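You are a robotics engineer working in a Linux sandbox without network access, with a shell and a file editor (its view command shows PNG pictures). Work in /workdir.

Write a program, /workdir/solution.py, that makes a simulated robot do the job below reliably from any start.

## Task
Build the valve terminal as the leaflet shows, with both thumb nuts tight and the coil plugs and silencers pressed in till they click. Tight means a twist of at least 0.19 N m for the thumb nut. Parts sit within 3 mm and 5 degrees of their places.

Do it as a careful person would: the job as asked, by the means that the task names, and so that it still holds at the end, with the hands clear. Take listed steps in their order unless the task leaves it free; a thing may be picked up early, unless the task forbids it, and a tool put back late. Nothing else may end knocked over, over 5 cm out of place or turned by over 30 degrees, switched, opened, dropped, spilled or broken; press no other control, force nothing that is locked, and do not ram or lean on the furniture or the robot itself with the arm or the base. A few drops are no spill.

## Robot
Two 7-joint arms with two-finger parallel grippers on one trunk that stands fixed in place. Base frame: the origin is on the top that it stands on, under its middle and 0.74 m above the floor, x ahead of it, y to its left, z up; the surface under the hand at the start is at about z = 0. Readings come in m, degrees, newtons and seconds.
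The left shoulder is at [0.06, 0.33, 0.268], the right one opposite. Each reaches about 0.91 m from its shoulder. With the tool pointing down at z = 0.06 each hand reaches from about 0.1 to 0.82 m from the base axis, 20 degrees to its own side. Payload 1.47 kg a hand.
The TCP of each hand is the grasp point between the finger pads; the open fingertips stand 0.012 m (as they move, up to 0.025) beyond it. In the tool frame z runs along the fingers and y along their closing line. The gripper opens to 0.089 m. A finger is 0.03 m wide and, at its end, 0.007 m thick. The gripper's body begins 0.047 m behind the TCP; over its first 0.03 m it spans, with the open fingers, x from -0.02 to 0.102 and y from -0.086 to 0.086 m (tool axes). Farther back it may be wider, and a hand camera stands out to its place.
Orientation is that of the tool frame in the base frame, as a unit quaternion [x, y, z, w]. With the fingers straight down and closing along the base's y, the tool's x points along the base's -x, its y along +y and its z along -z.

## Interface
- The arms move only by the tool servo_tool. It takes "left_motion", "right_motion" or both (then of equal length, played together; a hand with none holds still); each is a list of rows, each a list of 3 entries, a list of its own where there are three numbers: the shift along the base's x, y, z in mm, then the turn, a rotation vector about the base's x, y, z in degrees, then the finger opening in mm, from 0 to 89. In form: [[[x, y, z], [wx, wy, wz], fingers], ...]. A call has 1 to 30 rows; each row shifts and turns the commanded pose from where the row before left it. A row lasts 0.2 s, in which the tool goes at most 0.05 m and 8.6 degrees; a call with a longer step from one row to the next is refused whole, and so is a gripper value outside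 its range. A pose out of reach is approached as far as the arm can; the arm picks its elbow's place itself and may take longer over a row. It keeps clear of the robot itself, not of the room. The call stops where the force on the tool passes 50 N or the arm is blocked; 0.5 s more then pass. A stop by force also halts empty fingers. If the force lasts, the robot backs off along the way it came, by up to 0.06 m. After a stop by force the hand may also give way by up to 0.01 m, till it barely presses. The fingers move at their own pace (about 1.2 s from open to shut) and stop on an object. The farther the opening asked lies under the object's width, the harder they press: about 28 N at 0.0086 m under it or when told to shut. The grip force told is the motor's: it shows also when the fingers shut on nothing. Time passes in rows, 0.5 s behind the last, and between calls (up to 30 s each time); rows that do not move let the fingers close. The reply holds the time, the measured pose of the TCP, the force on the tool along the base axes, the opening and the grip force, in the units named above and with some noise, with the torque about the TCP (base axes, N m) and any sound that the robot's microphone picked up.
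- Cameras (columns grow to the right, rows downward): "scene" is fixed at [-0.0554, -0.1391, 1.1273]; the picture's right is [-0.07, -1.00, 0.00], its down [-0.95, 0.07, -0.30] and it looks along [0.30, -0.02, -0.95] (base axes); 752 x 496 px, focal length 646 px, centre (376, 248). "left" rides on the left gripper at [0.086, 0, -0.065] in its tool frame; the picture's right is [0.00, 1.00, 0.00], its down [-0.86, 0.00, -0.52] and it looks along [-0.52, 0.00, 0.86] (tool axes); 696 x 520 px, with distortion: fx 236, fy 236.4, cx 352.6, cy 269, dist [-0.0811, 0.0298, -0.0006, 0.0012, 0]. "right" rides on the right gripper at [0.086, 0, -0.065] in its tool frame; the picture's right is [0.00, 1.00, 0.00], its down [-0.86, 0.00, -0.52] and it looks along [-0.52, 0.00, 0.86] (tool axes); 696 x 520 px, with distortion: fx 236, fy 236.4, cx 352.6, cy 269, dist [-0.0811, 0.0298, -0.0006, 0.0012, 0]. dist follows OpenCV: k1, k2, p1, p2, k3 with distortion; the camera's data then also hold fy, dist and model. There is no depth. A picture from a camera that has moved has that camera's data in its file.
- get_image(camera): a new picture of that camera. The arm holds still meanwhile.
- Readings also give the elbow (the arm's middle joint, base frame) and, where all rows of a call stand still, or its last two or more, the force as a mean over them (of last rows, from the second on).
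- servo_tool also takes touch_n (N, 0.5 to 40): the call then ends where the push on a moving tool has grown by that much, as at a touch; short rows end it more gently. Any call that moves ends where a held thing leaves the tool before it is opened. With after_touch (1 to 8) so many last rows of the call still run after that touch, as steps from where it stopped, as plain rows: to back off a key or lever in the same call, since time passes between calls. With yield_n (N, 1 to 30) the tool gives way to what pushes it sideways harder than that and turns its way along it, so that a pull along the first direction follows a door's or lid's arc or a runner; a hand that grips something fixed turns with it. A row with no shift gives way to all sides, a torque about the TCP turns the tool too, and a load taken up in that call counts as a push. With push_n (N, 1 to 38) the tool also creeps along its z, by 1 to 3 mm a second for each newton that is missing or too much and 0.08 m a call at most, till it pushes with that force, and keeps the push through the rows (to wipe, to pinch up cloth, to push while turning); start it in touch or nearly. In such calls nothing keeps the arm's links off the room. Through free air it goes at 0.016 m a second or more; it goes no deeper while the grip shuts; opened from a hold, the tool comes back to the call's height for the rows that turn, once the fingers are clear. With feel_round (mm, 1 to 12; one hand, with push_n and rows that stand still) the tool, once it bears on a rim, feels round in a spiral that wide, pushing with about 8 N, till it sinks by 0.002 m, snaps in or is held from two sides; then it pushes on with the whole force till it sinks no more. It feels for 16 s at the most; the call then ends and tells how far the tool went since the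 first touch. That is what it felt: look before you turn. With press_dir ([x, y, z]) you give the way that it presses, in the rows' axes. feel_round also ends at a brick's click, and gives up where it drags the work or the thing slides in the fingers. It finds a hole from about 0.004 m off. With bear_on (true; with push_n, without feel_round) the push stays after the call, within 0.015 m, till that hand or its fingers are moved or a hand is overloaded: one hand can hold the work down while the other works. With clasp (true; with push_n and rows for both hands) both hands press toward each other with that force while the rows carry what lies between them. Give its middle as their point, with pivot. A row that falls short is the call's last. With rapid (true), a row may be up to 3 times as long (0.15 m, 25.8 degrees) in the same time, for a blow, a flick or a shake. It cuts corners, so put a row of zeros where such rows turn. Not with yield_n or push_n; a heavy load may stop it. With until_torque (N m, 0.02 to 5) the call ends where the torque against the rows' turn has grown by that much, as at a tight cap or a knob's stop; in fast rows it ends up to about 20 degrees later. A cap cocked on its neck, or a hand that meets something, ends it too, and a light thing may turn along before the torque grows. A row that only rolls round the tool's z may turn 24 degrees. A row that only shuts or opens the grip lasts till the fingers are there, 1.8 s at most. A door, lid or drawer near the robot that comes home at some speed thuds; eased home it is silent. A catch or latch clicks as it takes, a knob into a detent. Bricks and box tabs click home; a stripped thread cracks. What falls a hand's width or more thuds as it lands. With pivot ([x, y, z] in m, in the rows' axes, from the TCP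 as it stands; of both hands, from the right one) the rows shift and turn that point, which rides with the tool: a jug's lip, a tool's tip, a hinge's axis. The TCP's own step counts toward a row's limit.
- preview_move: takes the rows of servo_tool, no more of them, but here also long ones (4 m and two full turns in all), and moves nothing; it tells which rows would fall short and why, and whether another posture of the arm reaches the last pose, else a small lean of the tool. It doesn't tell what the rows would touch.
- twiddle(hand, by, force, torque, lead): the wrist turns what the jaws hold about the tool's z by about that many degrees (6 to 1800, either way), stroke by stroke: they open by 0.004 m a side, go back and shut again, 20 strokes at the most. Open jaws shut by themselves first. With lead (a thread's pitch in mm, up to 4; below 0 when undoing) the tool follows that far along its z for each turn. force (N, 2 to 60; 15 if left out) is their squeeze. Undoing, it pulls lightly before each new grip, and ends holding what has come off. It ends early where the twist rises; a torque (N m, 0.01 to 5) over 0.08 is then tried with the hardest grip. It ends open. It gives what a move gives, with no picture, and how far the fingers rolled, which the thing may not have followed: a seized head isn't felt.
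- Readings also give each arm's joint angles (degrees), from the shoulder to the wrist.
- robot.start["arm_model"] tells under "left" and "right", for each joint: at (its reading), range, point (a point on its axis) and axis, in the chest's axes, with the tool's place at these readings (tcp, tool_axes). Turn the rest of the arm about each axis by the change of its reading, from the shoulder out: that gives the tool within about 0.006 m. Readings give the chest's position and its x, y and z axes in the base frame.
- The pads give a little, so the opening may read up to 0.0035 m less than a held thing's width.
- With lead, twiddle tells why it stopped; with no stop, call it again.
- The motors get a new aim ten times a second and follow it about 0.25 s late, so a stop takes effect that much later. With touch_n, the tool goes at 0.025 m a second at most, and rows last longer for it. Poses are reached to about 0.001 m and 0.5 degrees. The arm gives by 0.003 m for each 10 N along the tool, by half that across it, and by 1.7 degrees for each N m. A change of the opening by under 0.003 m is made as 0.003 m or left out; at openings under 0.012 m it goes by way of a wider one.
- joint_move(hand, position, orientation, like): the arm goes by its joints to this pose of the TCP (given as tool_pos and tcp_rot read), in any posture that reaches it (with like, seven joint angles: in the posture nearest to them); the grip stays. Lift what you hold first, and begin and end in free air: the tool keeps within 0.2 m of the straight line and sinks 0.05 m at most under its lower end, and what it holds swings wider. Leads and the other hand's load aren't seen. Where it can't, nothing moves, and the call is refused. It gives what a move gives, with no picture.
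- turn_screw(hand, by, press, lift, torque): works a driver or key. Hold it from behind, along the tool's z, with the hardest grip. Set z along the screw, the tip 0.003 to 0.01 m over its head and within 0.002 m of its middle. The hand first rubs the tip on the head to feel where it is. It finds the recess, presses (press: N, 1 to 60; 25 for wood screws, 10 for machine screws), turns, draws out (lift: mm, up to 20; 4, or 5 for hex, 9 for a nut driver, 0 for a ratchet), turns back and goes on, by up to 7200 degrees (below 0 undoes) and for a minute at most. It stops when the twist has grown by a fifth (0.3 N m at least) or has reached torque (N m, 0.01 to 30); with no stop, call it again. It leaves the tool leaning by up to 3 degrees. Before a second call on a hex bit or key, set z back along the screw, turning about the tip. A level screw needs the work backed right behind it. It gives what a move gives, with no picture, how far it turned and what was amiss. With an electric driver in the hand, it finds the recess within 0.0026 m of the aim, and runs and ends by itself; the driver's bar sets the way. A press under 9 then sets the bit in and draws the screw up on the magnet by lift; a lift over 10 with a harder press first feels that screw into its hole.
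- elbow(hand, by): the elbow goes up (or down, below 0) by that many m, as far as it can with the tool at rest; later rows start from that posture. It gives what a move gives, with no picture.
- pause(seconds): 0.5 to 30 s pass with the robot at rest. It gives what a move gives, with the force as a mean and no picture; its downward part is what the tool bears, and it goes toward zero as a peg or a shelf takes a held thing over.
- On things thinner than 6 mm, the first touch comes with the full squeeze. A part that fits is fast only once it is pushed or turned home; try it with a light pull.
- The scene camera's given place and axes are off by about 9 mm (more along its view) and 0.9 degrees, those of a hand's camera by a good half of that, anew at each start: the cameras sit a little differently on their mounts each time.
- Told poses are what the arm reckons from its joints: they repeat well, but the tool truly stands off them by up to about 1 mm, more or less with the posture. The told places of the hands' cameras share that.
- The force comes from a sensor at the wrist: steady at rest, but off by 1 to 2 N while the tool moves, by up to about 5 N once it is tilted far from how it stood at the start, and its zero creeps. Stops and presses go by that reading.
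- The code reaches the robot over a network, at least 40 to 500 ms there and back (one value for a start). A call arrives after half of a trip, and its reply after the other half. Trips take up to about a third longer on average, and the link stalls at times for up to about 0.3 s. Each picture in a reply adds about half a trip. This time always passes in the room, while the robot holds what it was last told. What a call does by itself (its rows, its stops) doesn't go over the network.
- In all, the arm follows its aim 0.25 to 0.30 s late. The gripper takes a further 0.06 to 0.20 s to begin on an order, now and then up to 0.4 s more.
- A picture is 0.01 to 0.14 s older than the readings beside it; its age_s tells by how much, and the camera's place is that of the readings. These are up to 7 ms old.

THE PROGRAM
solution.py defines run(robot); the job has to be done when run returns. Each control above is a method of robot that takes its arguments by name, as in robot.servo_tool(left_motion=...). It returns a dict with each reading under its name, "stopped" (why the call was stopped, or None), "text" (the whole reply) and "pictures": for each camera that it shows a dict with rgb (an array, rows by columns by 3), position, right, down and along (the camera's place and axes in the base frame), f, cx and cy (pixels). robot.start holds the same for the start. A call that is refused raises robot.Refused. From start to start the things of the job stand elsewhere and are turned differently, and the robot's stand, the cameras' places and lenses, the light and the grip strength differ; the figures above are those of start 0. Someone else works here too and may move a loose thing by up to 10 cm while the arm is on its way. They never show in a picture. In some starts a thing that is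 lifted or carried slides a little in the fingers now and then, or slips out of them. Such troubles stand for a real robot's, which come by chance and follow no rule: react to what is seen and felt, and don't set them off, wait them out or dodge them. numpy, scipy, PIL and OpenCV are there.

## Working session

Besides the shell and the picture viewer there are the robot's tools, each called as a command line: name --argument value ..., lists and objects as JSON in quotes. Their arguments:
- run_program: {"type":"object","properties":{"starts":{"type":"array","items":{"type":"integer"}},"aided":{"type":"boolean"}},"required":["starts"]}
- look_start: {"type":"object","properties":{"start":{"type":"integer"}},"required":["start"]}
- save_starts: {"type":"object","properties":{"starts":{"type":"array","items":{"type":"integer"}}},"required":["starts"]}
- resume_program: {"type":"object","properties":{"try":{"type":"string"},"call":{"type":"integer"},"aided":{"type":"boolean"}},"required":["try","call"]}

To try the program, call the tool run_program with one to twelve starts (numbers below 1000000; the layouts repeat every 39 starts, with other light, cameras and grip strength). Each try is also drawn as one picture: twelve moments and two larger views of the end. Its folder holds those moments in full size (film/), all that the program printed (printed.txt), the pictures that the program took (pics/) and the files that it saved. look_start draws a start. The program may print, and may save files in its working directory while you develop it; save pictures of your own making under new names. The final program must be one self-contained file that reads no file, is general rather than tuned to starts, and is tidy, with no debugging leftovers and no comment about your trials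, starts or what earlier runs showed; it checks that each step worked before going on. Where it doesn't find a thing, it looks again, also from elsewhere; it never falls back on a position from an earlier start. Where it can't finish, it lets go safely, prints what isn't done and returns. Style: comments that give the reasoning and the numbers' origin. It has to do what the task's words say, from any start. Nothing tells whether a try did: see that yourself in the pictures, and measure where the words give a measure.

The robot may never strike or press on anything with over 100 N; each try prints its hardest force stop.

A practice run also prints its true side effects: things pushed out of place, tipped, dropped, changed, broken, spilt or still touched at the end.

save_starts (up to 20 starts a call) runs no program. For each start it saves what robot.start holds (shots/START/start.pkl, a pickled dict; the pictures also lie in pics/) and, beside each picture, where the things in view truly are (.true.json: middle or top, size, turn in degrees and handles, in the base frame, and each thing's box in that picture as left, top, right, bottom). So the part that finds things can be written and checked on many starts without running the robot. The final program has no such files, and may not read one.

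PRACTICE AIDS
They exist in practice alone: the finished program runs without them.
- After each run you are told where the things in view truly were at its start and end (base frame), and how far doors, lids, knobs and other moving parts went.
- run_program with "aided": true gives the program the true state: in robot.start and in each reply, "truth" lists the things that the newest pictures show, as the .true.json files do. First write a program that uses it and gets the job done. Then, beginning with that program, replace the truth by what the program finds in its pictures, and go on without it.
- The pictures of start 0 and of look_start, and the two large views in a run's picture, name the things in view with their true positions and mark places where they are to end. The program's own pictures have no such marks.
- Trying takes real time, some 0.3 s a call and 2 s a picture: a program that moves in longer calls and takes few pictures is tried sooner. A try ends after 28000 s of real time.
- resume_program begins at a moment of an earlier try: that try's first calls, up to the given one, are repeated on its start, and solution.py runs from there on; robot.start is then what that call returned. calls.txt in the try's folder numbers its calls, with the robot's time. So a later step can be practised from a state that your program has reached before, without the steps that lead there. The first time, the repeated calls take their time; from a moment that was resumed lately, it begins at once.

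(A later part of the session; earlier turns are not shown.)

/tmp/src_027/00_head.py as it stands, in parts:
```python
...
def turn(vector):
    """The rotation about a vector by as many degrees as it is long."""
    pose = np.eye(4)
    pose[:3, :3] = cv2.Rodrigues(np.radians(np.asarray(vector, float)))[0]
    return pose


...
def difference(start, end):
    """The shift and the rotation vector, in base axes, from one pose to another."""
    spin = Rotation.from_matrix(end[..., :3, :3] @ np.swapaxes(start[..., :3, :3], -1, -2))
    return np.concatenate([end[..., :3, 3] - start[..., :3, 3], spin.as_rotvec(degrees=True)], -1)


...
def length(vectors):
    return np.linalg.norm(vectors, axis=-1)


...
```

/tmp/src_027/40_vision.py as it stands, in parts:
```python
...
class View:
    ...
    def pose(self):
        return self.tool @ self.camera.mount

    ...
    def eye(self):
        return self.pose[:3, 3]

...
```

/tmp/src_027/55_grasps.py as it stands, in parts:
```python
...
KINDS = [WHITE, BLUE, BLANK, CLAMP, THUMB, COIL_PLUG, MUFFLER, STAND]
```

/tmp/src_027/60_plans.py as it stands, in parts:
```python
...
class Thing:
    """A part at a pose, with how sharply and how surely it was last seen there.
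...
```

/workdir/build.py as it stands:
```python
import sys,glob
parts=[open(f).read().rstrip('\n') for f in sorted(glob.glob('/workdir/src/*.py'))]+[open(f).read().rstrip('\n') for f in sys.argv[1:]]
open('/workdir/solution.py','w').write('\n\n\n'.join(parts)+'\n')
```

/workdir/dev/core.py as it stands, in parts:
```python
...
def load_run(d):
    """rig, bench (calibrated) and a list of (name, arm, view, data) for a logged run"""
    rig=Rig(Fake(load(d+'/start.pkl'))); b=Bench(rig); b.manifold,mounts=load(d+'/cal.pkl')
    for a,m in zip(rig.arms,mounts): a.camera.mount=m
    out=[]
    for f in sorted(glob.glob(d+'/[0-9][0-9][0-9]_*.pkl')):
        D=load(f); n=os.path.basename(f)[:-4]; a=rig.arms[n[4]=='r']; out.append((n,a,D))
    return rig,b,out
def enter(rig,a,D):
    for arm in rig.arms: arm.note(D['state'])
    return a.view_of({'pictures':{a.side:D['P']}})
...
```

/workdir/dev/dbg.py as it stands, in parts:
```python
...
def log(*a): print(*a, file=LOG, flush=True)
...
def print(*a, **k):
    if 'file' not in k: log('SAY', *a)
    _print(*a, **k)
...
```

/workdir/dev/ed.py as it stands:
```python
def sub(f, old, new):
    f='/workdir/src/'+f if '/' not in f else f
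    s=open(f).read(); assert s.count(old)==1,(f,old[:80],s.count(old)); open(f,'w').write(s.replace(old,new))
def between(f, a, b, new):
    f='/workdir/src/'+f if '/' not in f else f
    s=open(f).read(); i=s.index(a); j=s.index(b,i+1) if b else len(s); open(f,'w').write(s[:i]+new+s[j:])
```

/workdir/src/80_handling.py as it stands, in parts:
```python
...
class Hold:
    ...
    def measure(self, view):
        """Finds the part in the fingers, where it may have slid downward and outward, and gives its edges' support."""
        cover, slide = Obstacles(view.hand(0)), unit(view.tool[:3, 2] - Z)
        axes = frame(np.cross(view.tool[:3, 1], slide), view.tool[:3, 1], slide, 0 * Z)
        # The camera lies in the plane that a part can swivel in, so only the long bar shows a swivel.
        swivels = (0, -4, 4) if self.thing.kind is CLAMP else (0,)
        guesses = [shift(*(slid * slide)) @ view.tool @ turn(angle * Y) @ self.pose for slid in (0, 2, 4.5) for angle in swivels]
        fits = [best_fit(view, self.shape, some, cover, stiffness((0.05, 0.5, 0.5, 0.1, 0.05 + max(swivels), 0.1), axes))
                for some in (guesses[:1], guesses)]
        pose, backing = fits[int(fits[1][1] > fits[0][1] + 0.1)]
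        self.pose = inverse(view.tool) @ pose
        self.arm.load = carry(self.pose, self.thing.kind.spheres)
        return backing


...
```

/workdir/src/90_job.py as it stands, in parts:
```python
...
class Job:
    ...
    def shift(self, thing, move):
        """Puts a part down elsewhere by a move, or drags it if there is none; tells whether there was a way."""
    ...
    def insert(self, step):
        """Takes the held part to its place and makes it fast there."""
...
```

View /workdir/v/out.png

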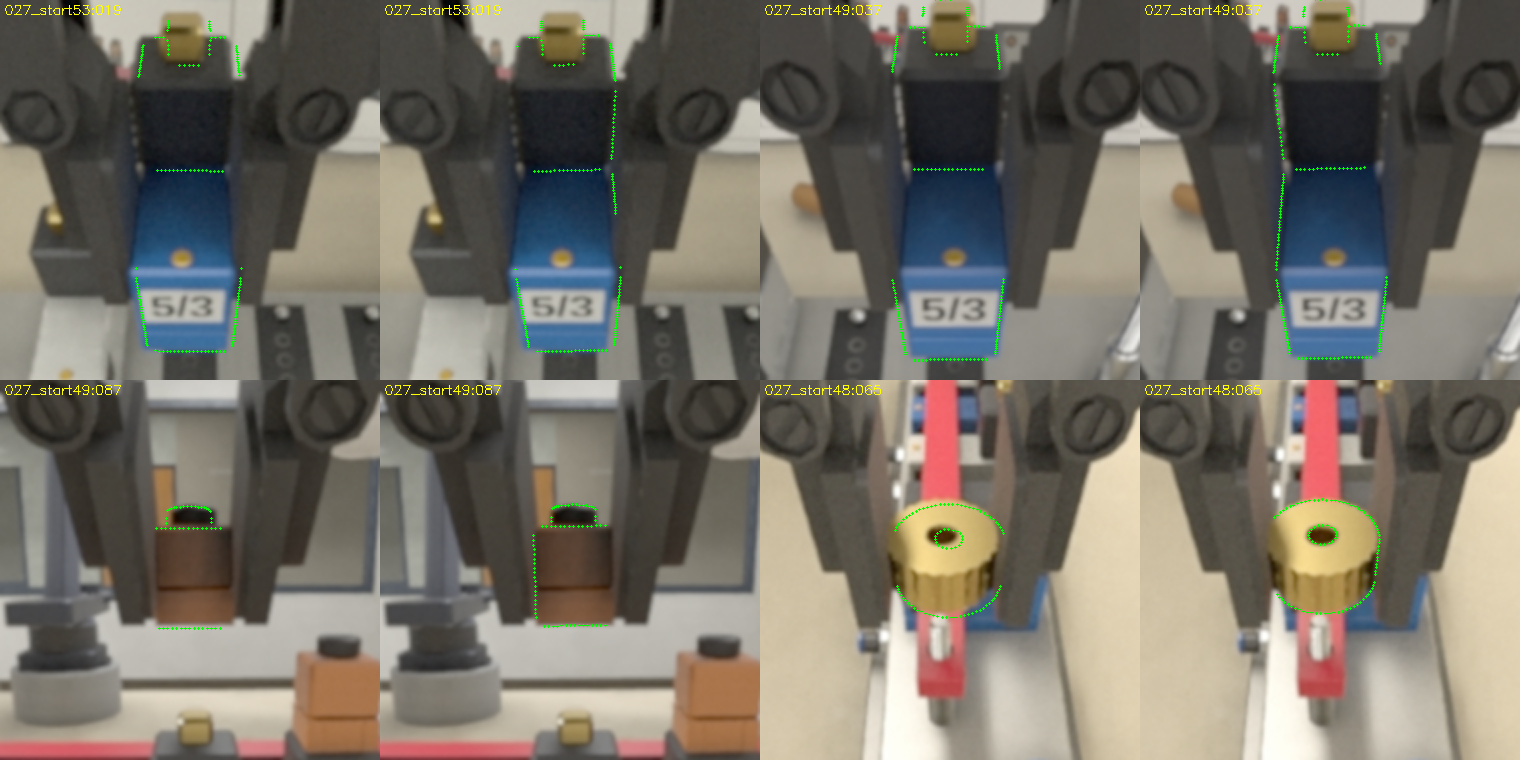

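```bash
cd /workdir && cp src/80_handling.py /tmp/old80.py && python - <<'E'
import sys; sys.path.insert(0,'dev')
from ed import *
sub('80_handling.py','''        guesses = [shift(*(slid * slide)) @ view.tool @ turn(angle * Y) @ self.pose for slid in (0, 2, 4.5) for angle in swivels]
''','''        # Sideways it may seem as far off as the arm stands off its told pose.
        guesses = [shift(*(slid * slide)) @ view.tool @ shift(y=aside) @ turn(angle * Y) @ self.pose
                   for slid in (0, 2, 4.5) for angle in swivels for aside in (0, -1.2, 1.2)]
''')
sub('80_handling.py','(guesses[:1], guesses)','(guesses[:3], guesses)')
E
cat > dev/t63.py <<'E'
from core import *
import re
KK={k.name:k for k in KINDS}
g=dict(globals()); exec(open('/tmp/old80.py').read(),g); Old=g['Hold']
R=[]
for run in sys.argv[1:]:
    d='runs/'+run; L=open(d+'/log.txt').read(); rig,b,out=load_run(d); prev=None
    names=re.findall(r'PIC (\d+_.) by aim',L)
    for n,a,D in out:
        if n not in names or int(n[:3])-1==prev: continue
        prev=int(n[:3]); v=enter(rig,a,D); res=[]
        for C in Old,Hold:
            h=C.__new__(C); h.thing=Thing(KK[D['hold'][0]],np.eye(4)); h.shape=h.thing.kind.shape; h.arm=a; h.pose=D['hold'][1]
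            t0=time.time(); bk=h.measure(v); tm=shift(*h.shape.middle)
            res.append((bk,difference(D['hold'][1]@tm,h.pose@tm)[:3],time.time()-t0))
        R.append((res[0][0],res[1][0],res[1][2]))
        if length(res[0][1]-res[1][1])>0.4 or res[1][0]<0.5: print(run[-2:],n,D['hold'][0],'%.2f'%res[0][0],res[0][1],'-> %.2f'%res[1][0],res[1][1],flush=True)
R=np.array(R); print(len(R),np.percentile(R,[0,5,25,50,100],axis=0).T)
E
OMP_NUM_THREADS=1 python dev/t63.py $(cd runs; ls -d 027_*)
```

```text
39 116_r silencer 0.60 [-0.16  0.34 -0.39] -> 0.64 [-0.17  0.99 -0.42]
45 012_l white valve 0.59 [0.01 0.1  0.72] -> 0.65 [0.01 0.91 0.74]
46 069_r coil plug 0.64 [ 0.04 -0.13  0.08] -> 0.75 [-0.09 -0.74 -0.2 ]
47 034_r blanking block 0.57 [-0.01  0.52 -0.58] -> 0.60 [-0.    1.05 -0.56]
47 077_r coil plug 0.66 [-0.01  0.34 -0.02] -> 0.77 [-0.01  0.97 -0.02]
47 096_r coil plug 0.50 [0.62 0.13 1.98] -> 0.46 [0. 1. 0.]
47 105_r silencer 0.47 [-0.28 -0.26 -0.67] -> 0.52 [-0.3   1.32 -0.71]
48 010_r white valve 0.44 [-0.    0.4  -0.18] -> 0.89 [ 0.    1.26 -0.55]
48 032_r blue valve 0.36 [0.   0.82 4.16] -> 0.60 [-0.    1.62 -0.69]
48 047_r blanking block 0.41 [-0.    0.69 -0.88] -> 0.54 [-0.01  1.43 -0.37]
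48 057_r thumb nut 0.66 [-0.01  0.78 -0.93] -> 0.95 [-0.01  1.5  -1.16]
48 065_r thumb nut 0.36 [-0.    0.4  -0.58] -> 0.96 [-0.01  1.61 -1.09]
48 076_r coil plug 0.57 [0.2  0.24 0.63] -> 0.85 [0.19 1.37 0.61]
48 086_r coil plug 0.63 [-0.02  0.02 -0.07] -> 0.67 [-0.02  1.59 -0.06]
48 096_r coil plug 0.54 [1.4  0.3  4.43] -> 0.60 [-0.19 -0.88 -0.6 ]
48 111_r silencer 0.48 [0.07 0.79 0.17] -> 0.60 [0.11 1.34 0.26]
49 027_l white valve 0.54 [ 0.   -0.62 -0.07] -> 0.73 [ 0.01 -1.16 -0.08]
49 037_l blue valve 0.38 [-0.   -0.26  0.04] -> 0.63 [-0.   -1.23  0.02]
49 042_l blanking block 0.50 [-0.   -0.63 -0.29] -> 0.64 [-0.01 -1.17 -0.28]
49 061_l thumb nut 0.73 [-0.   -0.78 -0.38] -> 0.86 [-0.01 -1.26 -0.65]
49 078_l coil plug 0.48 [ 0.03 -0.01  0.1 ] -> 0.48 [ 0.03 -0.01  0.1 ]
49 087_l coil plug 0.30 [-0.09  0.04 -0.21] -> 0.55 [-0.1  -1.34 -0.24]
49 116_l silencer 0.40 [-0.23 -0.19 -0.56] -> 0.47 [-0.22 -1.25 -0.54]
53 019_r blue valve 0.28 [ 0.   -0.14 -0.12] -> 0.71 [ 0.01  1.35 -0.2 ]
53 031_r blue valve 0.39 [-0.01  0.54 -0.33] -> 0.83 [-0.01  1.35 -0.4 ]
53 041_l white valve 0.48 [-0.   -0.51 -0.48] -> 0.58 [-0.   -1.06 -0.5 ]
53 052_l blue valve 0.59 [-0.   -0.56 -0.74] -> 0.64 [-0.   -0.97 -0.65]
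53 067_r thumb nut 0.62 [0.   1.01 0.35] -> 0.68 [0.   1.43 0.25]
53 077_l thumb nut 0.60 [-0.01 -0.49 -0.74] -> 0.74 [-0.01 -1.11 -0.96]
53 089_r coil plug 0.49 [0.17 0.35 0.52] -> 0.70 [0.16 1.25 0.49]
53 098_l coil plug 0.56 [-0.07 -0.4  -0.18] -> 0.64 [-0.08 -1.04 -0.19]
53 107_l coil plug 0.48 [-0.03 -0.38 -0.07] -> 0.61 [-0.1  -0.97 -0.25]
53 130_r silencer 0.45 [-0.13  0.38 -0.31] -> 0.50 [-0.15  1.64 -0.35]
54 036_l blue valve 0.68 [ 0.02 -0.03  0.52] -> 0.68 [0.01 0.37 0.64]
54 055_r thumb nut 0.84 [-0.01  0.39 -1.02] -> 0.89 [-0.01  0.95 -1.2 ]
54 087_r coil plug 0.68 [-0.12  0.33 -0.3 ] -> 0.69 [-0.13  1.14 -0.3 ]
54 097_r coil plug 0.66 [-0.17  0.06 -0.41] -> 0.72 [-0.18  1.19 -0.42]
55 020_l blue valve 0.75 [-0.01 -0.6   1.76] -> 0.66 [ 0.01 -0.76  0.06]
56 100_r silencer 0.68 [ 0.03 -0.1   0.08] -> 0.73 [0.01 1.34 0.02]
57 027_r white valve 0.62 [0.   0.55 0.14] -> 0.65 [0.01 1.28 0.1 ]
57 093_l coil plug 0.71 [-0.1  -0.5  -0.23] -> 0.76 [-0.09 -0.92 -0.21]
58 033_l blanking block 0.81 [0.   0.03 0.14] -> 0.83 [0.   0.47 0.18]
58 095_l coil plug 0.74 [0.07 0.04 0.18] -> 0.80 [ 0.07 -0.44  0.17]
165 [[0.28 0.45 0.63 0.73 1.  ]
 [0.46 0.55 0.67 0.76 1.  ]
 [0.09 0.09 0.12 0.14 0.81]]
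```

```bash
cd /workdir && python build.py dev/dbg.py && python -m pyflakes solution.py 2>/dev/null | head; python -c "import solution"
```

```text
(no output)
```

run_program --starts '[40,41,42,43,44,50,51,52,92,93,94,57]' --aided true

```text
start 40: the program ran to its end; ended at 1534 s after 729 calls; force stops 0; side effects: none; picture: runs/028_start40/film.png
truly, at the start (base frame, m): solenoid valve middle [0.395, 0.201, 0.03], turned -103.0 degrees; solenoid valve middle [0.178, 0.279, 0.03], turned 70.0 degrees; solenoid valve middle [0.256, 0.416, 0.03], turned 37.0 degrees; solenoid valve middle [0.272, 0.329, 0.03], turned -62.0 degrees; blanking block middle [0.307, 0.513, 0.015], turned 49.0 degrees; clamp bar middle [0.207, -0.031, 0.005], turned 81.0 degrees; thumb nut middle [0.238, -0.292, 0.009], turned 82.0 degrees; thumb nut middle [0.111, 0.13, 0.009], turned 84.0 degrees; silencer middle [0.377, 0.079, 0.008], turned 55.0 degrees; silencer middle [0.374, -0.308, 0.008], turned -142.0 degrees; coil plug middle [0.444, -0.185, 0.009], turned -97.0 degrees; coil plug middle [0.497, -0.207, 0.009], turned 65.0 degrees; coil plug middle [0.289, -0.236, 0.009], turned 48.0 degrees; coil plug middle [0.132, -0.167, 0.009], turned -73.0 degrees; leaflet middle [0.561, 0.102, 0.133], turned -84.0 degrees; silencer holder middle [0.395, -0.22, 0.009], turned -90.0 degrees
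truly, at the end (base frame, m): solenoid valve middle [0.3, 0.142, 0.06], turned -90.0 degrees; solenoid valve middle [0.3, 0.106, 0.06], turned -90.0 degrees; solenoid valve middle [0.3, 0.07, 0.06], turned -90.0 degrees; solenoid valve middle [0.3, -0.002, 0.06], turned -90.0 degrees; blanking block middle [0.3, 0.034, 0.045], turned -90.0 degrees; clamp bar middle [0.288, 0.069, 0.065], turned 90.0 degrees; thumb nut middle [0.288, -0.052, 0.078], turned 122.0 degrees; thumb nut middle [0.288, 0.192, 0.078], turned 17.0 degrees; silencer middle [0.318, 0.225, 0.057], turned -25.0 degrees; silencer middle [0.318, -0.085, 0.057], turned -32.0 degrees; coil plug middle [0.316, 0.106, 0.095], turned -178.0 degrees; coil plug middle [0.316, -0.002, 0.095], turned -1.0 degrees; coil plug middle [0.316, 0.142, 0.095], turned 1.0 degrees; coil plug middle [0.316, 0.071, 0.095], turned -180.0 degrees
fitting the blue valve in station 2: the blue valve lies otherwise than it seemed
fitting the clamp bar: the clamp bar is no longer there
fitting the clamp bar: the clamp bar is no longer there
real 2126 cpu 120 sim 1534 calls 729 pics 120 fitted 14

start 41: the program ran to its end; ended at 1630 s after 738 calls; force stops 0; side effects: none; picture: runs/028_start41/film.png
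truly, at the start (base frame, m): solenoid valve middle [0.256, 0.549, 0.03], turned 166.0 degrees; solenoid valve middle [0.23, 0.259, 0.03], turned -152.0 degrees; solenoid valve middle [0.336, 0.418, 0.03], turned -169.0 degrees; solenoid valve middle [0.374, 0.152, 0.03], turned 118.0 degrees; blanking block middle [0.398, 0.445, 0.015], turned -15.0 degrees; clamp bar middle [0.228, 0.06, 0.005], turned -95.0 degrees; thumb nut middle [0.334, -0.217, 0.009], turned -83.0 degrees; thumb nut middle [0.169, -0.023, 0.009], turned 47.0 degrees; silencer middle [0.136, -0.08, 0.008], turned 139.0 degrees; silencer middle [0.178, -0.22, 0.008], turned 54.0 degrees; coil plug middle [0.17, 0.15, 0.009], turned -20.0 degrees; coil plug middle [0.273, -0.213, 0.009], turned -163.0 degrees; coil plug middle [0.274, -0.154, 0.009], turned 110.0 degrees; coil plug middle [0.381, -0.09, 0.009], turned -110.0 degrees; leaflet middle [0.559, 0.151, 0.133], turned -95.0 degrees; silencer holder middle [0.395, -0.22, 0.009], turned -90.0 degrees
truly, at the end (base frame, m): solenoid valve middle [0.3, 0.142, 0.06], turned -91.0 degrees; solenoid valve middle [0.3, 0.106, 0.06], turned -90.0 degrees; solenoid valve middle [0.3, 0.07, 0.06], turned -90.0 degrees; solenoid valve middle [0.3, -0.002, 0.06], turned -90.0 degrees; blanking block middle [0.3, 0.034, 0.045], turned 90.0 degrees; clamp bar middle [0.289, 0.069, 0.065], turned -90.0 degrees; thumb nut middle [0.288, -0.052, 0.078], turned 176.0 degrees; thumb nut middle [0.288, 0.192, 0.078], turned 136.0 degrees; silencer middle [0.318, -0.085, 0.057], turned -12.0 degrees; silencer middle [0.318, 0.225, 0.057], turned 92.0 degrees; coil plug middle [0.316, 0.106, 0.096], turned 180.0 degrees; coil plug middle [0.316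, -0.002, 0.095], turned 0.0 degrees; coil plug middle [0.316, 0.07, 0.095], turned -2.0 degrees; coil plug middle [0.316, 0.142, 0.096], turned 179.0 degrees
making room: the hand did not get through (stopped in row 3 (right hand): the force on the tool changed by as much as was asked)
making room: the hand did not get through (stopped in row 3 (right hand): the force on the tool changed by as much as was asked)
fitting the clamp bar: the clamp bar is not seen on its place
fitting the coil plug in station 5: the coil plug lies otherwise than it seemed
real 2267 cpu 144 sim 1630 calls 738 pics 127 fitted 14

start 42: the program ran to its end; ended at 1802 s after 843 calls; force stops 0; side effects: none; picture: runs/028_start42/film.png
truly, at the start (base frame, m): solenoid valve middle [0.301, 0.28, 0.03], turned 109.0 degrees; solenoid valve middle [0.295, 0.441, 0.03], turned -89.0 degrees; solenoid valve middle [0.093, 0.172, 0.03], turned -2.0 degrees; solenoid valve middle [0.302, 0.371, 0.03], turned -76.0 degrees; blanking block middle [0.207, 0.401, 0.015], turned -155.0 degrees; clamp bar middle [0.239, 0.142, 0.005], turned -91.0 degrees; thumb nut middle [0.104, -0.001, 0.009], turned 83.0 degrees; thumb nut middle [0.227, -0.025, 0.009], turned -75.0 degrees; silencer middle [0.163, 0.147, 0.008], turned 101.0 degrees; silencer middle [0.352, -0.418, 0.008], turned -99.0 degrees; coil plug middle [0.216, -0.259, 0.009], turned 53.0 degrees; coil plug middle [0.39, -0.122, 0.009], turned -68.0 degrees; coil plug middle [0.098, -0.057, 0.009], turned 63.0 degrees; coil plug middle [0.157, -0.247, 0.009], turned 121.0 degrees; silencer holder middle [0.395, -0.22, 0.009], turned -90.0 degrees; leaflet middle [0.566, 0.068, 0.133], turned -82.0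 degrees
truly, at the end (base frame, m): solenoid valve middle [0.3, 0.142, 0.06], turned -90.0 degrees; solenoid valve middle [0.3, -0.002, 0.059], turned -90.0 degrees; solenoid valve middle [0.3, 0.07, 0.06], turned -90.0 degrees; solenoid valve middle [0.3, 0.106, 0.06], turned -90.0 degrees; blanking block middle [0.3, 0.034, 0.045], turned -90.0 degrees; clamp bar middle [0.289, 0.069, 0.065], turned 90.0 degrees; thumb nut middle [0.288, -0.052, 0.078], turned -131.0 degrees; thumb nut middle [0.288, 0.192, 0.078], turned -175.0 degrees; silencer middle [0.318, 0.225, 0.057], turned 107.0 degrees; silencer middle [0.318, -0.085, 0.057], turned 6.0 degrees; coil plug middle [0.316, 0.106, 0.095], turned -91.0 degrees; coil plug middle [0.316, 0.142, 0.096], turned 178.0 degrees; coil plug middle [0.316, -0.002, 0.095], turned 1.0 degrees; coil plug middle [0.316, 0.07, 0.095], turned 179.0 degrees
fitting the clamp bar: the clamp bar does not go in
pressing in the coil plug in station 5: the coil plug is not seen on its place
real 2536 cpu 144 sim 1802 calls 843 pics 138 fitted 14

start 43: the program ran to its end; ended at 2024 s after 773 calls; force stops 0; side effects: none; picture: runs/028_start43/film.png
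truly, at the start (base frame, m): solenoid valve middle [0.152, 0.044, 0.03], turned 78.0 degrees; solenoid valve middle [0.208, 0.286, 0.03], turned 137.0 degrees; solenoid valve middle [0.176, 0.403, 0.03], turned -28.0 degrees; solenoid valve middle [0.442, 0.237, 0.03], turned 178.0 degrees; blanking block middle [0.31, 0.333, 0.015], turned 121.0 degrees; clamp bar middle [0.21, 0.05, 0.005], turned -89.0 degrees; thumb nut middle [0.236, -0.12, 0.009], turned -18.0 degrees; thumb nut middle [0.127, -0.141, 0.009], turned -137.0 degrees; silencer middle [0.184, -0.177, 0.008], turned -173.0 degrees; silencer middle [0.239, -0.001, 0.008], turned -90.0 degrees; coil plug middle [0.17, -0.246, 0.009], turned -120.0 degrees; coil plug middle [0.282, -0.298, 0.009], turned 13.0 degrees; coil plug middle [0.332, -0.431, 0.009], turned 82.0 degrees; coil plug middle [0.525, -0.357, 0.009], turned 175.0 degrees; leaflet middle [0.541, -0.067, 0.133], turned -90.0 degrees; silencer holder middle [0.395, -0.22, 0.009], turned -90.0 degrees
truly, at the end (base frame, m): solenoid valve middle [0.3, 0.142, 0.06], turned -91.0 degrees; solenoid valve middle [0.3, -0.002, 0.059], turned -90.0 degrees; solenoid valve middle [0.3, 0.07, 0.06], turned -90.0 degrees; solenoid valve middle [0.3, 0.106, 0.06], turned -90.0 degrees; blanking block middle [0.3, 0.034, 0.045], turned -90.0 degrees; clamp bar middle [0.289, 0.07, 0.065], turned -90.0 degrees; thumb nut middle [0.288, -0.052, 0.078], turned -86.0 degrees; thumb nut middle [0.288, 0.192, 0.079], turned -148.0 degrees; silencer middle [0.318, 0.225, 0.057], turned -26.0 degrees; silencer middle [0.318, -0.085, 0.057], turned -41.0 degrees; coil plug middle [0.316, 0.07, 0.095], turned 179.0 degrees; coil plug middle [0.316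, 0.106, 0.096], turned -1.0 degrees; coil plug middle [0.316, 0.142, 0.096], turned 0.0 degrees; coil plug middle [0.316, -0.002, 0.095], turned -179.0 degrees
making room: the silencer lies otherwise than it seemed
making room: the hand did not get through (stopped in row 6 (left hand): the force on the tool changed by as much as was asked)
real 2610 cpu 153 sim 2024 calls 773 pics 124 fitted 14

start 44: the program ran to its end; ended at 1898 s after 810 calls; force stops 1, the hardest at 60 N; side effects: none; picture: runs/028_start44/film.png
truly, at the start (base frame, m): solenoid valve middle [0.171, -0.101, 0.03], turned 130.0 degrees; solenoid valve middle [0.249, 0.074, 0.03], turned -6.0 degrees; solenoid valve middle [0.066, -0.088, 0.03], turned -15.0 degrees; solenoid valve middle [0.32, 0.007, 0.03], turned -11.0 degrees; blanking block middle [0.088, 0.129, 0.015], turned -178.0 degrees; clamp bar middle [0.362, -0.178, 0.005], turned 93.0 degrees; thumb nut middle [0.346, -0.671, 0.009], turned -161.0 degrees; silencer middle [0.568, -0.495, 0.008], turned -11.0 degrees; silencer middle [0.393, -0.383, 0.008], turned -47.0 degrees; coil plug middle [0.07, -0.587, 0.009], turned 122.0 degrees; coil plug middle [0.319, -0.473, 0.009], turned -17.0 degrees; coil plug middle [0.197, -0.724, 0.009], turned -176.0 degrees; coil plug middle [0.189, -0.381, 0.009], turned -8.0 degrees; leaflet middle [0.576, -0.223, 0.133], turned -83.0 degrees
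truly, at the end (base frame, m): solenoid valve middle [0.3, -0.158, 0.06], turned -90.0 degrees; solenoid valve middle [0.3, -0.302, 0.06], turned -89.0 degrees; solenoid valve middle [0.3, -0.23, 0.06], turned -90.0 degrees; solenoid valve middle [0.3, -0.194, 0.06], turned -90.0 degrees; blanking block middle [0.3, -0.266, 0.045], turned -90.0 degrees; clamp bar middle [0.288, -0.23, 0.065], turned 90.0 degrees; thumb nut middle [0.288, -0.108, 0.078], turned 147.0 degrees; thumb nut middle [0.288, -0.352, 0.078], turned -55.0 degrees; silencer middle [0.318, -0.385, 0.057], turned -110.0 degrees; silencer middle [0.318, -0.075, 0.057], turned 128.0 degrees; coil plug middle [0.316, -0.302, 0.096], turned 1.0 degrees; coil plug middle [0.316, -0.194, 0.095], turned 0.0 degrees; coil plug middle [0.316, -0.158, 0.095], turned 90.0 degrees; coil plug middle [0.316, -0.23, 0.095], turned 179.0 degrees
making room: the clamp bar lies otherwise than it seemed
fitting the blue valve in station 2: the blue valve does not go in
fitting the white valve in station 3: the hand did not get through (stopped in row 1 (left hand): the held thing left the tool)
fitting the coil plug in station 3: the hand did not get through (stopped in row 4 (right hand): the held thing left the tool)
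fitting the coil plug in station 3: the hand did not get through (out of reach)
real 2633 cpu 147 sim 1898 calls 810 pics 136 fitted 14

start 50: the program ran to its end; ended at 1453 s after 690 calls; force stops 0; side effects: none; picture: runs/028_start50/film.png
truly, at the start (base frame, m): solenoid valve middle [0.206, -0.021, 0.03], turned 11.0 degrees; solenoid valve middle [0.089, 0.094, 0.03], turned 97.0 degrees; solenoid valve middle [0.286, 0.41, 0.03], turned 138.0 degrees; solenoid valve middle [0.379, 0.401, 0.03], turned 123.0 degrees; blanking block middle [0.453, 0.406, 0.015], turned 157.0 degrees; clamp bar middle [0.277, 0.271, 0.005], turned -179.0 degrees; thumb nut middle [0.229, -0.092, 0.009], turned 149.0 degrees; thumb nut middle [0.091, -0.019, 0.009], turned 154.0 degrees; silencer middle [0.099, -0.241, 0.008], turned 152.0 degrees; silencer middle [0.396, -0.113, 0.008], turned -95.0 degrees; coil plug middle [0.332, -0.16, 0.009], turned 3.0 degrees; coil plug middle [0.317, -0.312, 0.009], turned 166.0 degrees; coil plug middle [0.392, 0.016, 0.009], turned -66.0 degrees; coil plug middle [0.342, -0.25, 0.009], turned 20.0 degrees; leaflet middle [0.56, 0.101, 0.133], turned -93.0 degrees; silencer holder middle [0.395, -0.22, 0.009], turned -90.0 degrees
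truly, at the end (base frame, m): solenoid valve middle [0.3, 0.142, 0.06], turned -90.0 degrees; solenoid valve middle [0.3, 0.106, 0.06], turned -90.0 degrees; solenoid valve middle [0.3, 0.07, 0.06], turned -90.0 degrees; solenoid valve middle [0.3, -0.002, 0.06], turned -90.0 degrees; blanking block middle [0.3, 0.034, 0.045], turned 91.0 degrees; clamp bar middle [0.287, 0.07, 0.065], turned 90.0 degrees; thumb nut middle [0.288, 0.192, 0.078], turned 46.0 degrees; thumb nut middle [0.288, -0.052, 0.078], turned -21.0 degrees; silencer middle [0.318, -0.085, 0.057], turned -10.0 degrees; silencer middle [0.318, 0.225, 0.057], turned -15.0 degrees; coil plug middle [0.316, 0.106, 0.095], turned -2.0 degrees; coil plug middle [0.316, -0.002, 0.095], turned 1.0 degrees; coil plug middle [0.316, 0.142, 0.096], turned 1.0 degrees; coil plug middle [0.316, 0.07, 0.095], turned 2.0 degrees
fitting the white valve in station 1: the hand did not get through (stopped in row 4 (left hand): the held thing left the tool)
fitting the clamp bar: the arm was stopped on its way
fitting the right silencer: no free way for the arm
fitting the right silencer: the robot refuses the way
real 2175 cpu 136 sim 1453 calls 690 pics 115 fitted 14

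start 51: the program ran to its end; ended at 1591 s after 761 calls; force stops 0; side effects: none; picture: runs/028_start51/film.png
truly, at the start (base frame, m): solenoid valve middle [0.229, 0.498, 0.03], turned 63.0 degrees; solenoid valve middle [0.219, 0.611, 0.03], turned 131.0 degrees; solenoid valve middle [0.439, 0.609, 0.03], turned 159.0 degrees; solenoid valve middle [0.34, 0.438, 0.03], turned 71.0 degrees; blanking block middle [0.465, 0.465, 0.015], turned 75.0 degrees; clamp bar middle [0.092, 0.14, 0.005], turned -153.0 degrees; thumb nut middle [0.321, -0.137, 0.009], turned 175.0 degrees; thumb nut middle [0.197, 0.029, 0.009], turned 157.0 degrees; silencer middle [0.124, -0.064, 0.008], turned -51.0 degrees; silencer middle [0.244, 0.138, 0.008], turned -91.0 degrees; coil plug middle [0.252, -0.085, 0.009], turned 106.0 degrees; coil plug middle [0.407, 0.113, 0.009], turned 159.0 degrees; coil plug middle [0.229, -0.206, 0.009], turned -107.0 degrees; coil plug middle [0.389, -0.036, 0.009], turned 165.0 degrees; leaflet middle [0.557, 0.189, 0.133], turned -90.0 degrees; silencer holder middle [0.395, -0.12, 0.009], turned -90.0 degrees
truly, at the end (base frame, m): solenoid valve middle [0.3, 0.17, 0.06], turned -90.0 degrees; solenoid valve middle [0.3, 0.206, 0.06], turned -90.0 degrees; solenoid valve middle [0.3, 0.242, 0.06], turned -90.0 degrees; solenoid valve middle [0.3, 0.098, 0.059], turned -90.0 degrees; blanking block middle [0.3, 0.134, 0.045], turned -90.0 degrees; clamp bar middle [0.289, 0.17, 0.065], turned -90.0 degrees; thumb nut middle [0.288, 0.048, 0.078], turned 8.0 degrees; thumb nut middle [0.288, 0.292, 0.078], turned -103.0 degrees; silencer middle [0.318, 0.015, 0.057], turned -159.0 degrees; silencer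 middle [0.318, 0.325, 0.057], turned -19.0 degrees; coil plug middle [0.316, 0.242, 0.096], turned -1.0 degrees; coil plug middle [0.316, 0.17, 0.095], turned -90.0 degrees; coil plug middle [0.316, 0.098, 0.095], turned -91.0 degrees; coil plug middle [0.316, 0.206, 0.096], turned 0.0 degrees; sensor carton middle [0.245, -0.8, 0.009], turned -6.0 degrees
fitting the coil plug in station 2: the coil plug is not between the fingers
real 2289 cpu 145 sim 1591 calls 761 pics 128 fitted 14

start 52: the program ran to its end; ended at 1932 s after 822 calls; force stops 0; side effects: none; picture: runs/028_start52/film.png
truly, at the start (base frame, m): solenoid valve middle [0.488, 0.408, 0.03], turned -138.0 degrees; solenoid valve middle [0.091, 0.036, 0.03], turned -103.0 degrees; solenoid valve middle [0.417, 0.148, 0.03], turned -155.0 degrees; solenoid valve middle [0.18, 0.322, 0.03], turned 8.0 degrees; blanking block middle [0.247, 0.302, 0.015], turned 145.0 degrees; clamp bar middle [0.217, 0.087, 0.005], turned -99.0 degrees; thumb nut middle [0.381, -0.351, 0.009], turned 12.0 degrees; thumb nut middle [0.489, -0.217, 0.009], turned -62.0 degrees; silencer middle [0.257, -0.342, 0.008], turned -8.0 degrees; silencer middle [0.395, 0.001, 0.008], turned -16.0 degrees; coil plug middle [0.214, -0.261, 0.009], turned 107.0 degrees; coil plug middle [0.395, -0.088, 0.009], turned 83.0 degrees; coil plug middle [0.124, -0.023, 0.009], turned -75.0 degrees; coil plug middle [0.158, -0.281, 0.009], turned 53.0 degrees; leaflet middle [0.566, 0.041, 0.133], turned -86.0 degrees; silencer holder middle [0.395, -0.22, 0.009], turned -90.0 degrees
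truly, at the end (base frame, m): solenoid valve middle [0.3, 0.07, 0.06], turned -90.0 degrees; solenoid valve middle [0.3, 0.106, 0.06], turned -90.0 degrees; solenoid valve middle [0.3, 0.142, 0.06], turned -90.0 degrees; solenoid valve middle [0.3, -0.002, 0.06], turned -90.0 degrees; blanking block middle [0.3, 0.034, 0.045], turned 91.0 degrees; clamp bar middle [0.289, 0.07, 0.065], turned -90.0 degrees; thumb nut middle [0.288, -0.052, 0.078], turned -144.0 degrees; thumb nut middle [0.288, 0.192, 0.078], turned -83.0 degrees; silencer middle [0.318, 0.225, 0.057], turned -8.0 degrees; silencer middle [0.318, -0.085, 0.057], turned -83.0 degrees; coil plug middle [0.316, 0.07, 0.095], turned 0.0 degrees; coil plug middle [0.316, 0.142, 0.096], turned 0.0 degrees; coil plug middle [0.316, -0.002, 0.095], turned -2.0 degrees; coil plug middle [0.316, 0.106, 0.095], turned 180.0 degrees
fitting the blanking block in station 4: the hand did not get through (stopped in row 5 (right hand): the held thing left the tool)
fitting the right silencer: the arm was stopped on its way
real 2681 cpu 161 sim 1932 calls 822 pics 146 fitted 14

start 92: the program ran to its end; ended at 1776 s after 770 calls; force stops 0; side effects: none; picture: runs/028_start92/film.png
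truly, at the start (base frame, m): solenoid valve middle [0.086, 0.149, 0.03], turned 85.0 degrees; solenoid valve middle [0.164, 0.132, 0.03], turned -22.0 degrees; solenoid valve middle [0.403, 0.429, 0.03], turned -22.0 degrees; solenoid valve middle [0.336, 0.305, 0.03], turned -124.0 degrees; blanking block middle [0.51, 0.393, 0.015], turned 7.0 degrees; clamp bar middle [0.233, 0.066, 0.005], turned -95.0 degrees; thumb nut middle [0.363, -0.034, 0.009], turned 52.0 degrees; thumb nut middle [0.159, 0.046, 0.009], turned 36.0 degrees; silencer middle [0.066, -0.206, 0.008], turned -108.0 degrees; silencer middle [0.207, -0.304, 0.008], turned -122.0 degrees; coil plug middle [0.165, -0.068, 0.009], turned 124.0 degrees; coil plug middle [0.277, -0.245, 0.009], turned -125.0 degrees; coil plug middle [0.198, -0.15, 0.009], turned -174.0 degrees; coil plug middle [0.245, -0.156, 0.009], turned 23.0 degrees; silencer holder middle [0.395, -0.22, 0.009], turned -90.0 degrees; leaflet middle [0.563, 0.014, 0.133], turned -93.0 degrees
truly, at the end (base frame, m): solenoid valve middle [0.3, 0.07, 0.06], turned -90.0 degrees; solenoid valve middle [0.3, -0.002, 0.059], turned -89.0 degrees; solenoid valve middle [0.3, 0.142, 0.06], turned -90.0 degrees; solenoid valve middle [0.3, 0.106, 0.06], turned -90.0 degrees; blanking block middle [0.3, 0.034, 0.045], turned -90.0 degrees; clamp bar middle [0.289, 0.07, 0.065], turned 90.0 degrees; thumb nut middle [0.288, -0.052, 0.078], turned -178.0 degrees; thumb nut middle [0.288, 0.192, 0.078], turned 154.0 degrees; silencer middle [0.318, 0.225, 0.057], turned 100.0 degrees; silencer middle [0.318, -0.085, 0.057], turned 4.0 degrees; coil plug middle [0.316, 0.106, 0.096], turned 0.0 degrees; coil plug middle [0.316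, -0.002, 0.095], turned 0.0 degrees; coil plug middle [0.316, 0.07, 0.095], turned 0.0 degrees; coil plug middle [0.316, 0.142, 0.096], turned 180.0 degrees
fitting the clamp bar: the clamp bar does not go in
real 2453 cpu 125 sim 1776 calls 770 pics 125 fitted 14

start 93: the program ran to its end; ended at 2128 s after 962 calls; force stops 0; side effects: none; picture: runs/028_start93/film.png
truly, at the start (base frame, m): solenoid valve middle [0.604, 0.446, 0.03], turned 90.0 degrees; solenoid valve middle [0.397, 0.514, 0.03], turned -130.0 degrees; solenoid valve middle [0.307, 0.389, 0.03], turned -102.0 degrees; solenoid valve middle [0.495, 0.363, 0.03], turned 13.0 degrees; blanking block middle [0.618, 0.352, 0.015], turned -168.0 degrees; clamp bar middle [0.304, 0.263, 0.005], turned -138.0 degrees; thumb nut middle [0.013, -0.218, 0.009], turned 68.0 degrees; thumb nut middle [0.085, 0.131, 0.009], turned 167.0 degrees; silencer middle [-0.029, 0.214, 0.008], turned 91.0 degrees; silencer middle [0.348, -0.171, 0.008], turned -55.0 degrees; coil plug middle [0.157, 0.064, 0.009], turned 136.0 degrees; coil plug middle [0.269, -0.142, 0.009], turned 179.0 degrees; coil plug middle [0.132, -0.021, 0.009], turned -125.0 degrees; coil plug middle [0.152, -0.159, 0.009], turned 2.0 degrees; leaflet middle [0.502, 0.035, 0.133], turned -135.0 degrees; silencer holder middle [0.194, -0.081, 0.009], turned -135.0 degrees
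truly, at the end (base frame, m): solenoid valve middle [0.383, 0.242, 0.06], turned -135.0 degrees; solenoid valve middle [0.282, 0.14, 0.059], turned -135.0 degrees; solenoid valve middle [0.332, 0.191, 0.06], turned -135.0 degrees; solenoid valve middle [0.358, 0.217, 0.06], turned -135.0 degrees; blanking block middle [0.307, 0.165, 0.045], turned -135.0 degrees; clamp bar middle [0.324, 0.199, 0.065], turned 45.0 degrees; thumb nut middle [0.238, 0.113, 0.078], turned -105.0 degrees; thumb nut middle [0.41, 0.286, 0.078], turned 136.0 degrees; silencer middle [0.455, 0.288, 0.057], turned 94.0 degrees; silencer middle [0.235, 0.069, 0.057], turned -59.0 degrees; coil plug middle [0.369, 0.205, 0.096], turned -46.0 degrees; coil plug middle [0.394, 0.23, 0.096], turned 47.0 degrees; coil plug middle [0.344, 0.18, 0.095], turned -45.0 degrees; coil plug middle [0.293, 0.129, 0.095], turned -45.0 degrees; leaflet middle [0.502, 0.035, 0.133], turned -135.0 degrees; silencer holder middle [0.194, -0.081, 0.009], turned -135.0 degrees
fitting the blue valve in station 2: the arm was stopped on its way
fitting the blue valve in station 5: the blue valve is not between the fingers
fitting the right thumb nut: the arm was stopped on its way
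fitting the coil plug in station 5: the coil plug is not between the fingers
real 2888 cpu 237 sim 2128 calls 962 pics 168 fitted 14

start 94: the program ran to its end; ended at 1757 s after 751 calls; force stops 0; side effects: none; picture: runs/028_start94/film.png
truly, at the start (base frame, m): solenoid valve middle [0.078, -0.144, 0.03], turned 40.0 degrees; solenoid valve middle [0.489, 0.294, 0.03], turned 159.0 degrees; solenoid valve middle [0.246, 0.395, 0.03], turned 102.0 degrees; solenoid valve middle [0.276, 0.281, 0.03], turned 180.0 degrees; blanking block middle [0.082, 0.231, 0.015], turned 139.0 degrees; clamp bar middle [0.172, 0.113, 0.005], turned -170.0 degrees; thumb nut middle [0.333, -0.542, 0.009], turned -162.0 degrees; thumb nut middle [0.046, -0.209, 0.009], turned 104.0 degrees; silencer middle [0.472, -0.389, 0.008], turned -113.0 degrees; silencer middle [0.409, -0.317, 0.008], turned -66.0 degrees; coil plug middle [0.276, -0.409, 0.009], turned 53.0 degrees; coil plug middle [0.258, -0.525, 0.009], turned -59.0 degrees; coil plug middle [0.218, -0.33, 0.009], turned -19.0 degrees; coil plug middle [0.377, -0.23, 0.009], turned 159.0 degrees; leaflet middle [0.528, -0.053, 0.133], turned -89.0 degrees
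truly, at the end (base frame, m): solenoid valve middle [0.25, -0.008, 0.06], turned -90.0 degrees; solenoid valve middle [0.25, -0.044, 0.06], turned -90.0 degrees; solenoid valve middle [0.25, -0.08, 0.06], turned -90.0 degrees; solenoid valve middle [0.25, -0.152, 0.06], turned -90.0 degrees; blanking block middle [0.25, -0.116, 0.045], turned 90.0 degrees; clamp bar middle [0.239, -0.079, 0.065], turned -90.0 degrees; thumb nut middle [0.238, 0.042, 0.078], turned 23.0 degrees; thumb nut middle [0.238, -0.202, 0.078], turned -71.0 degrees; silencer middle [0.268, -0.235, 0.057], turned -85.0 degrees; silencer middle [0.268, 0.075, 0.057], turned 17.0 degrees; coil plug middle [0.266, -0.008, 0.096], turned -179.0 degrees; coil plug middle [0.266, -0.08, 0.095], turned -1.0 degrees; coil plug middle [0.266, -0.044, 0.096], turned -2.0 degrees; coil plug middle [0.266, -0.152, 0.095], turned -2.0 degrees
fitting the clamp bar: the hand did not get through (stopped in row 1 (right hand): the held thing left the tool)
real 2393 cpu 125 sim 1757 calls 751 pics 123 fitted 14

start 57: the program ran to its end; ended at 1695 s after 755 calls; force stops 0; side effects: none; picture: runs/028_start57/film.png
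truly, at the start (base frame, m): solenoid valve middle [0.227, 0.327, 0.03], turned 9.0 degrees; solenoid valve middle [0.241, 0.513, 0.03], turned 25.0 degrees; solenoid valve middle [0.371, 0.316, 0.03], turned -7.0 degrees; solenoid valve middle [0.362, 0.565, 0.03], turned -91.0 degrees; blanking block middle [0.274, 0.409, 0.015], turned -21.0 degrees; clamp bar middle [0.21, 0.15, 0.005], turned -89.0 degrees; thumb nut middle [0.521, -0.184, 0.009], turned -86.0 degrees; thumb nut middle [0.367, -0.299, 0.009], turned 16.0 degrees; silencer middle [0.357, -0.189, 0.008], turned 9.0 degrees; silencer middle [0.304, -0.105, 0.008], turned -149.0 degrees; coil plug middle [0.357, 0.114, 0.009], turned 89.0 degrees; coil plug middle [0.073, -0.068, 0.009], turned -147.0 degrees; coil plug middle [0.211, -0.192, 0.009], turned -25.0 degrees; coil plug middle [0.108, 0.131, 0.009], turned 82.0 degrees; leaflet middle [0.548, 0.254, 0.133], turned -75.0 degrees; silencer holder middle [0.395, -0.12, 0.009], turned -90.0 degrees
truly, at the end (base frame, m): solenoid valve middle [0.3, 0.242, 0.06], turned -90.0 degrees; solenoid valve middle [0.3, 0.098, 0.059], turned -90.0 degrees; solenoid valve middle [0.3, 0.17, 0.06], turned -91.0 degrees; solenoid valve middle [0.3, 0.206, 0.06], turned -90.0 degrees; blanking block middle [0.3, 0.134, 0.045], turned -90.0 degrees; clamp bar middle [0.289, 0.17, 0.065], turned -90.0 degrees; thumb nut middle [0.288, 0.292, 0.078], turned 3.0 degrees; thumb nut middle [0.288, 0.048, 0.078], turned 69.0 degrees; silencer middle [0.318, 0.015, 0.057], turned -116.0 degrees; silencer middle [0.318, 0.325, 0.057], turned 73.0 degrees; coil plug middle [0.316, 0.206, 0.096], turned -2.0 degrees; coil plug middle [0.316, 0.098,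 0.095], turned -91.0 degrees; coil plug middle [0.316, 0.242, 0.096], turned -2.0 degrees; coil plug middle [0.316, 0.17, 0.095], turned 0.0 degrees; sensor carton middle [0.245, -0.8, 0.009], turned -6.0 degrees
fitting the right thumb nut: the thumb nut is not between the fingers
real 2459 cpu 114 sim 1695 calls 755 pics 115 fitted 14
```

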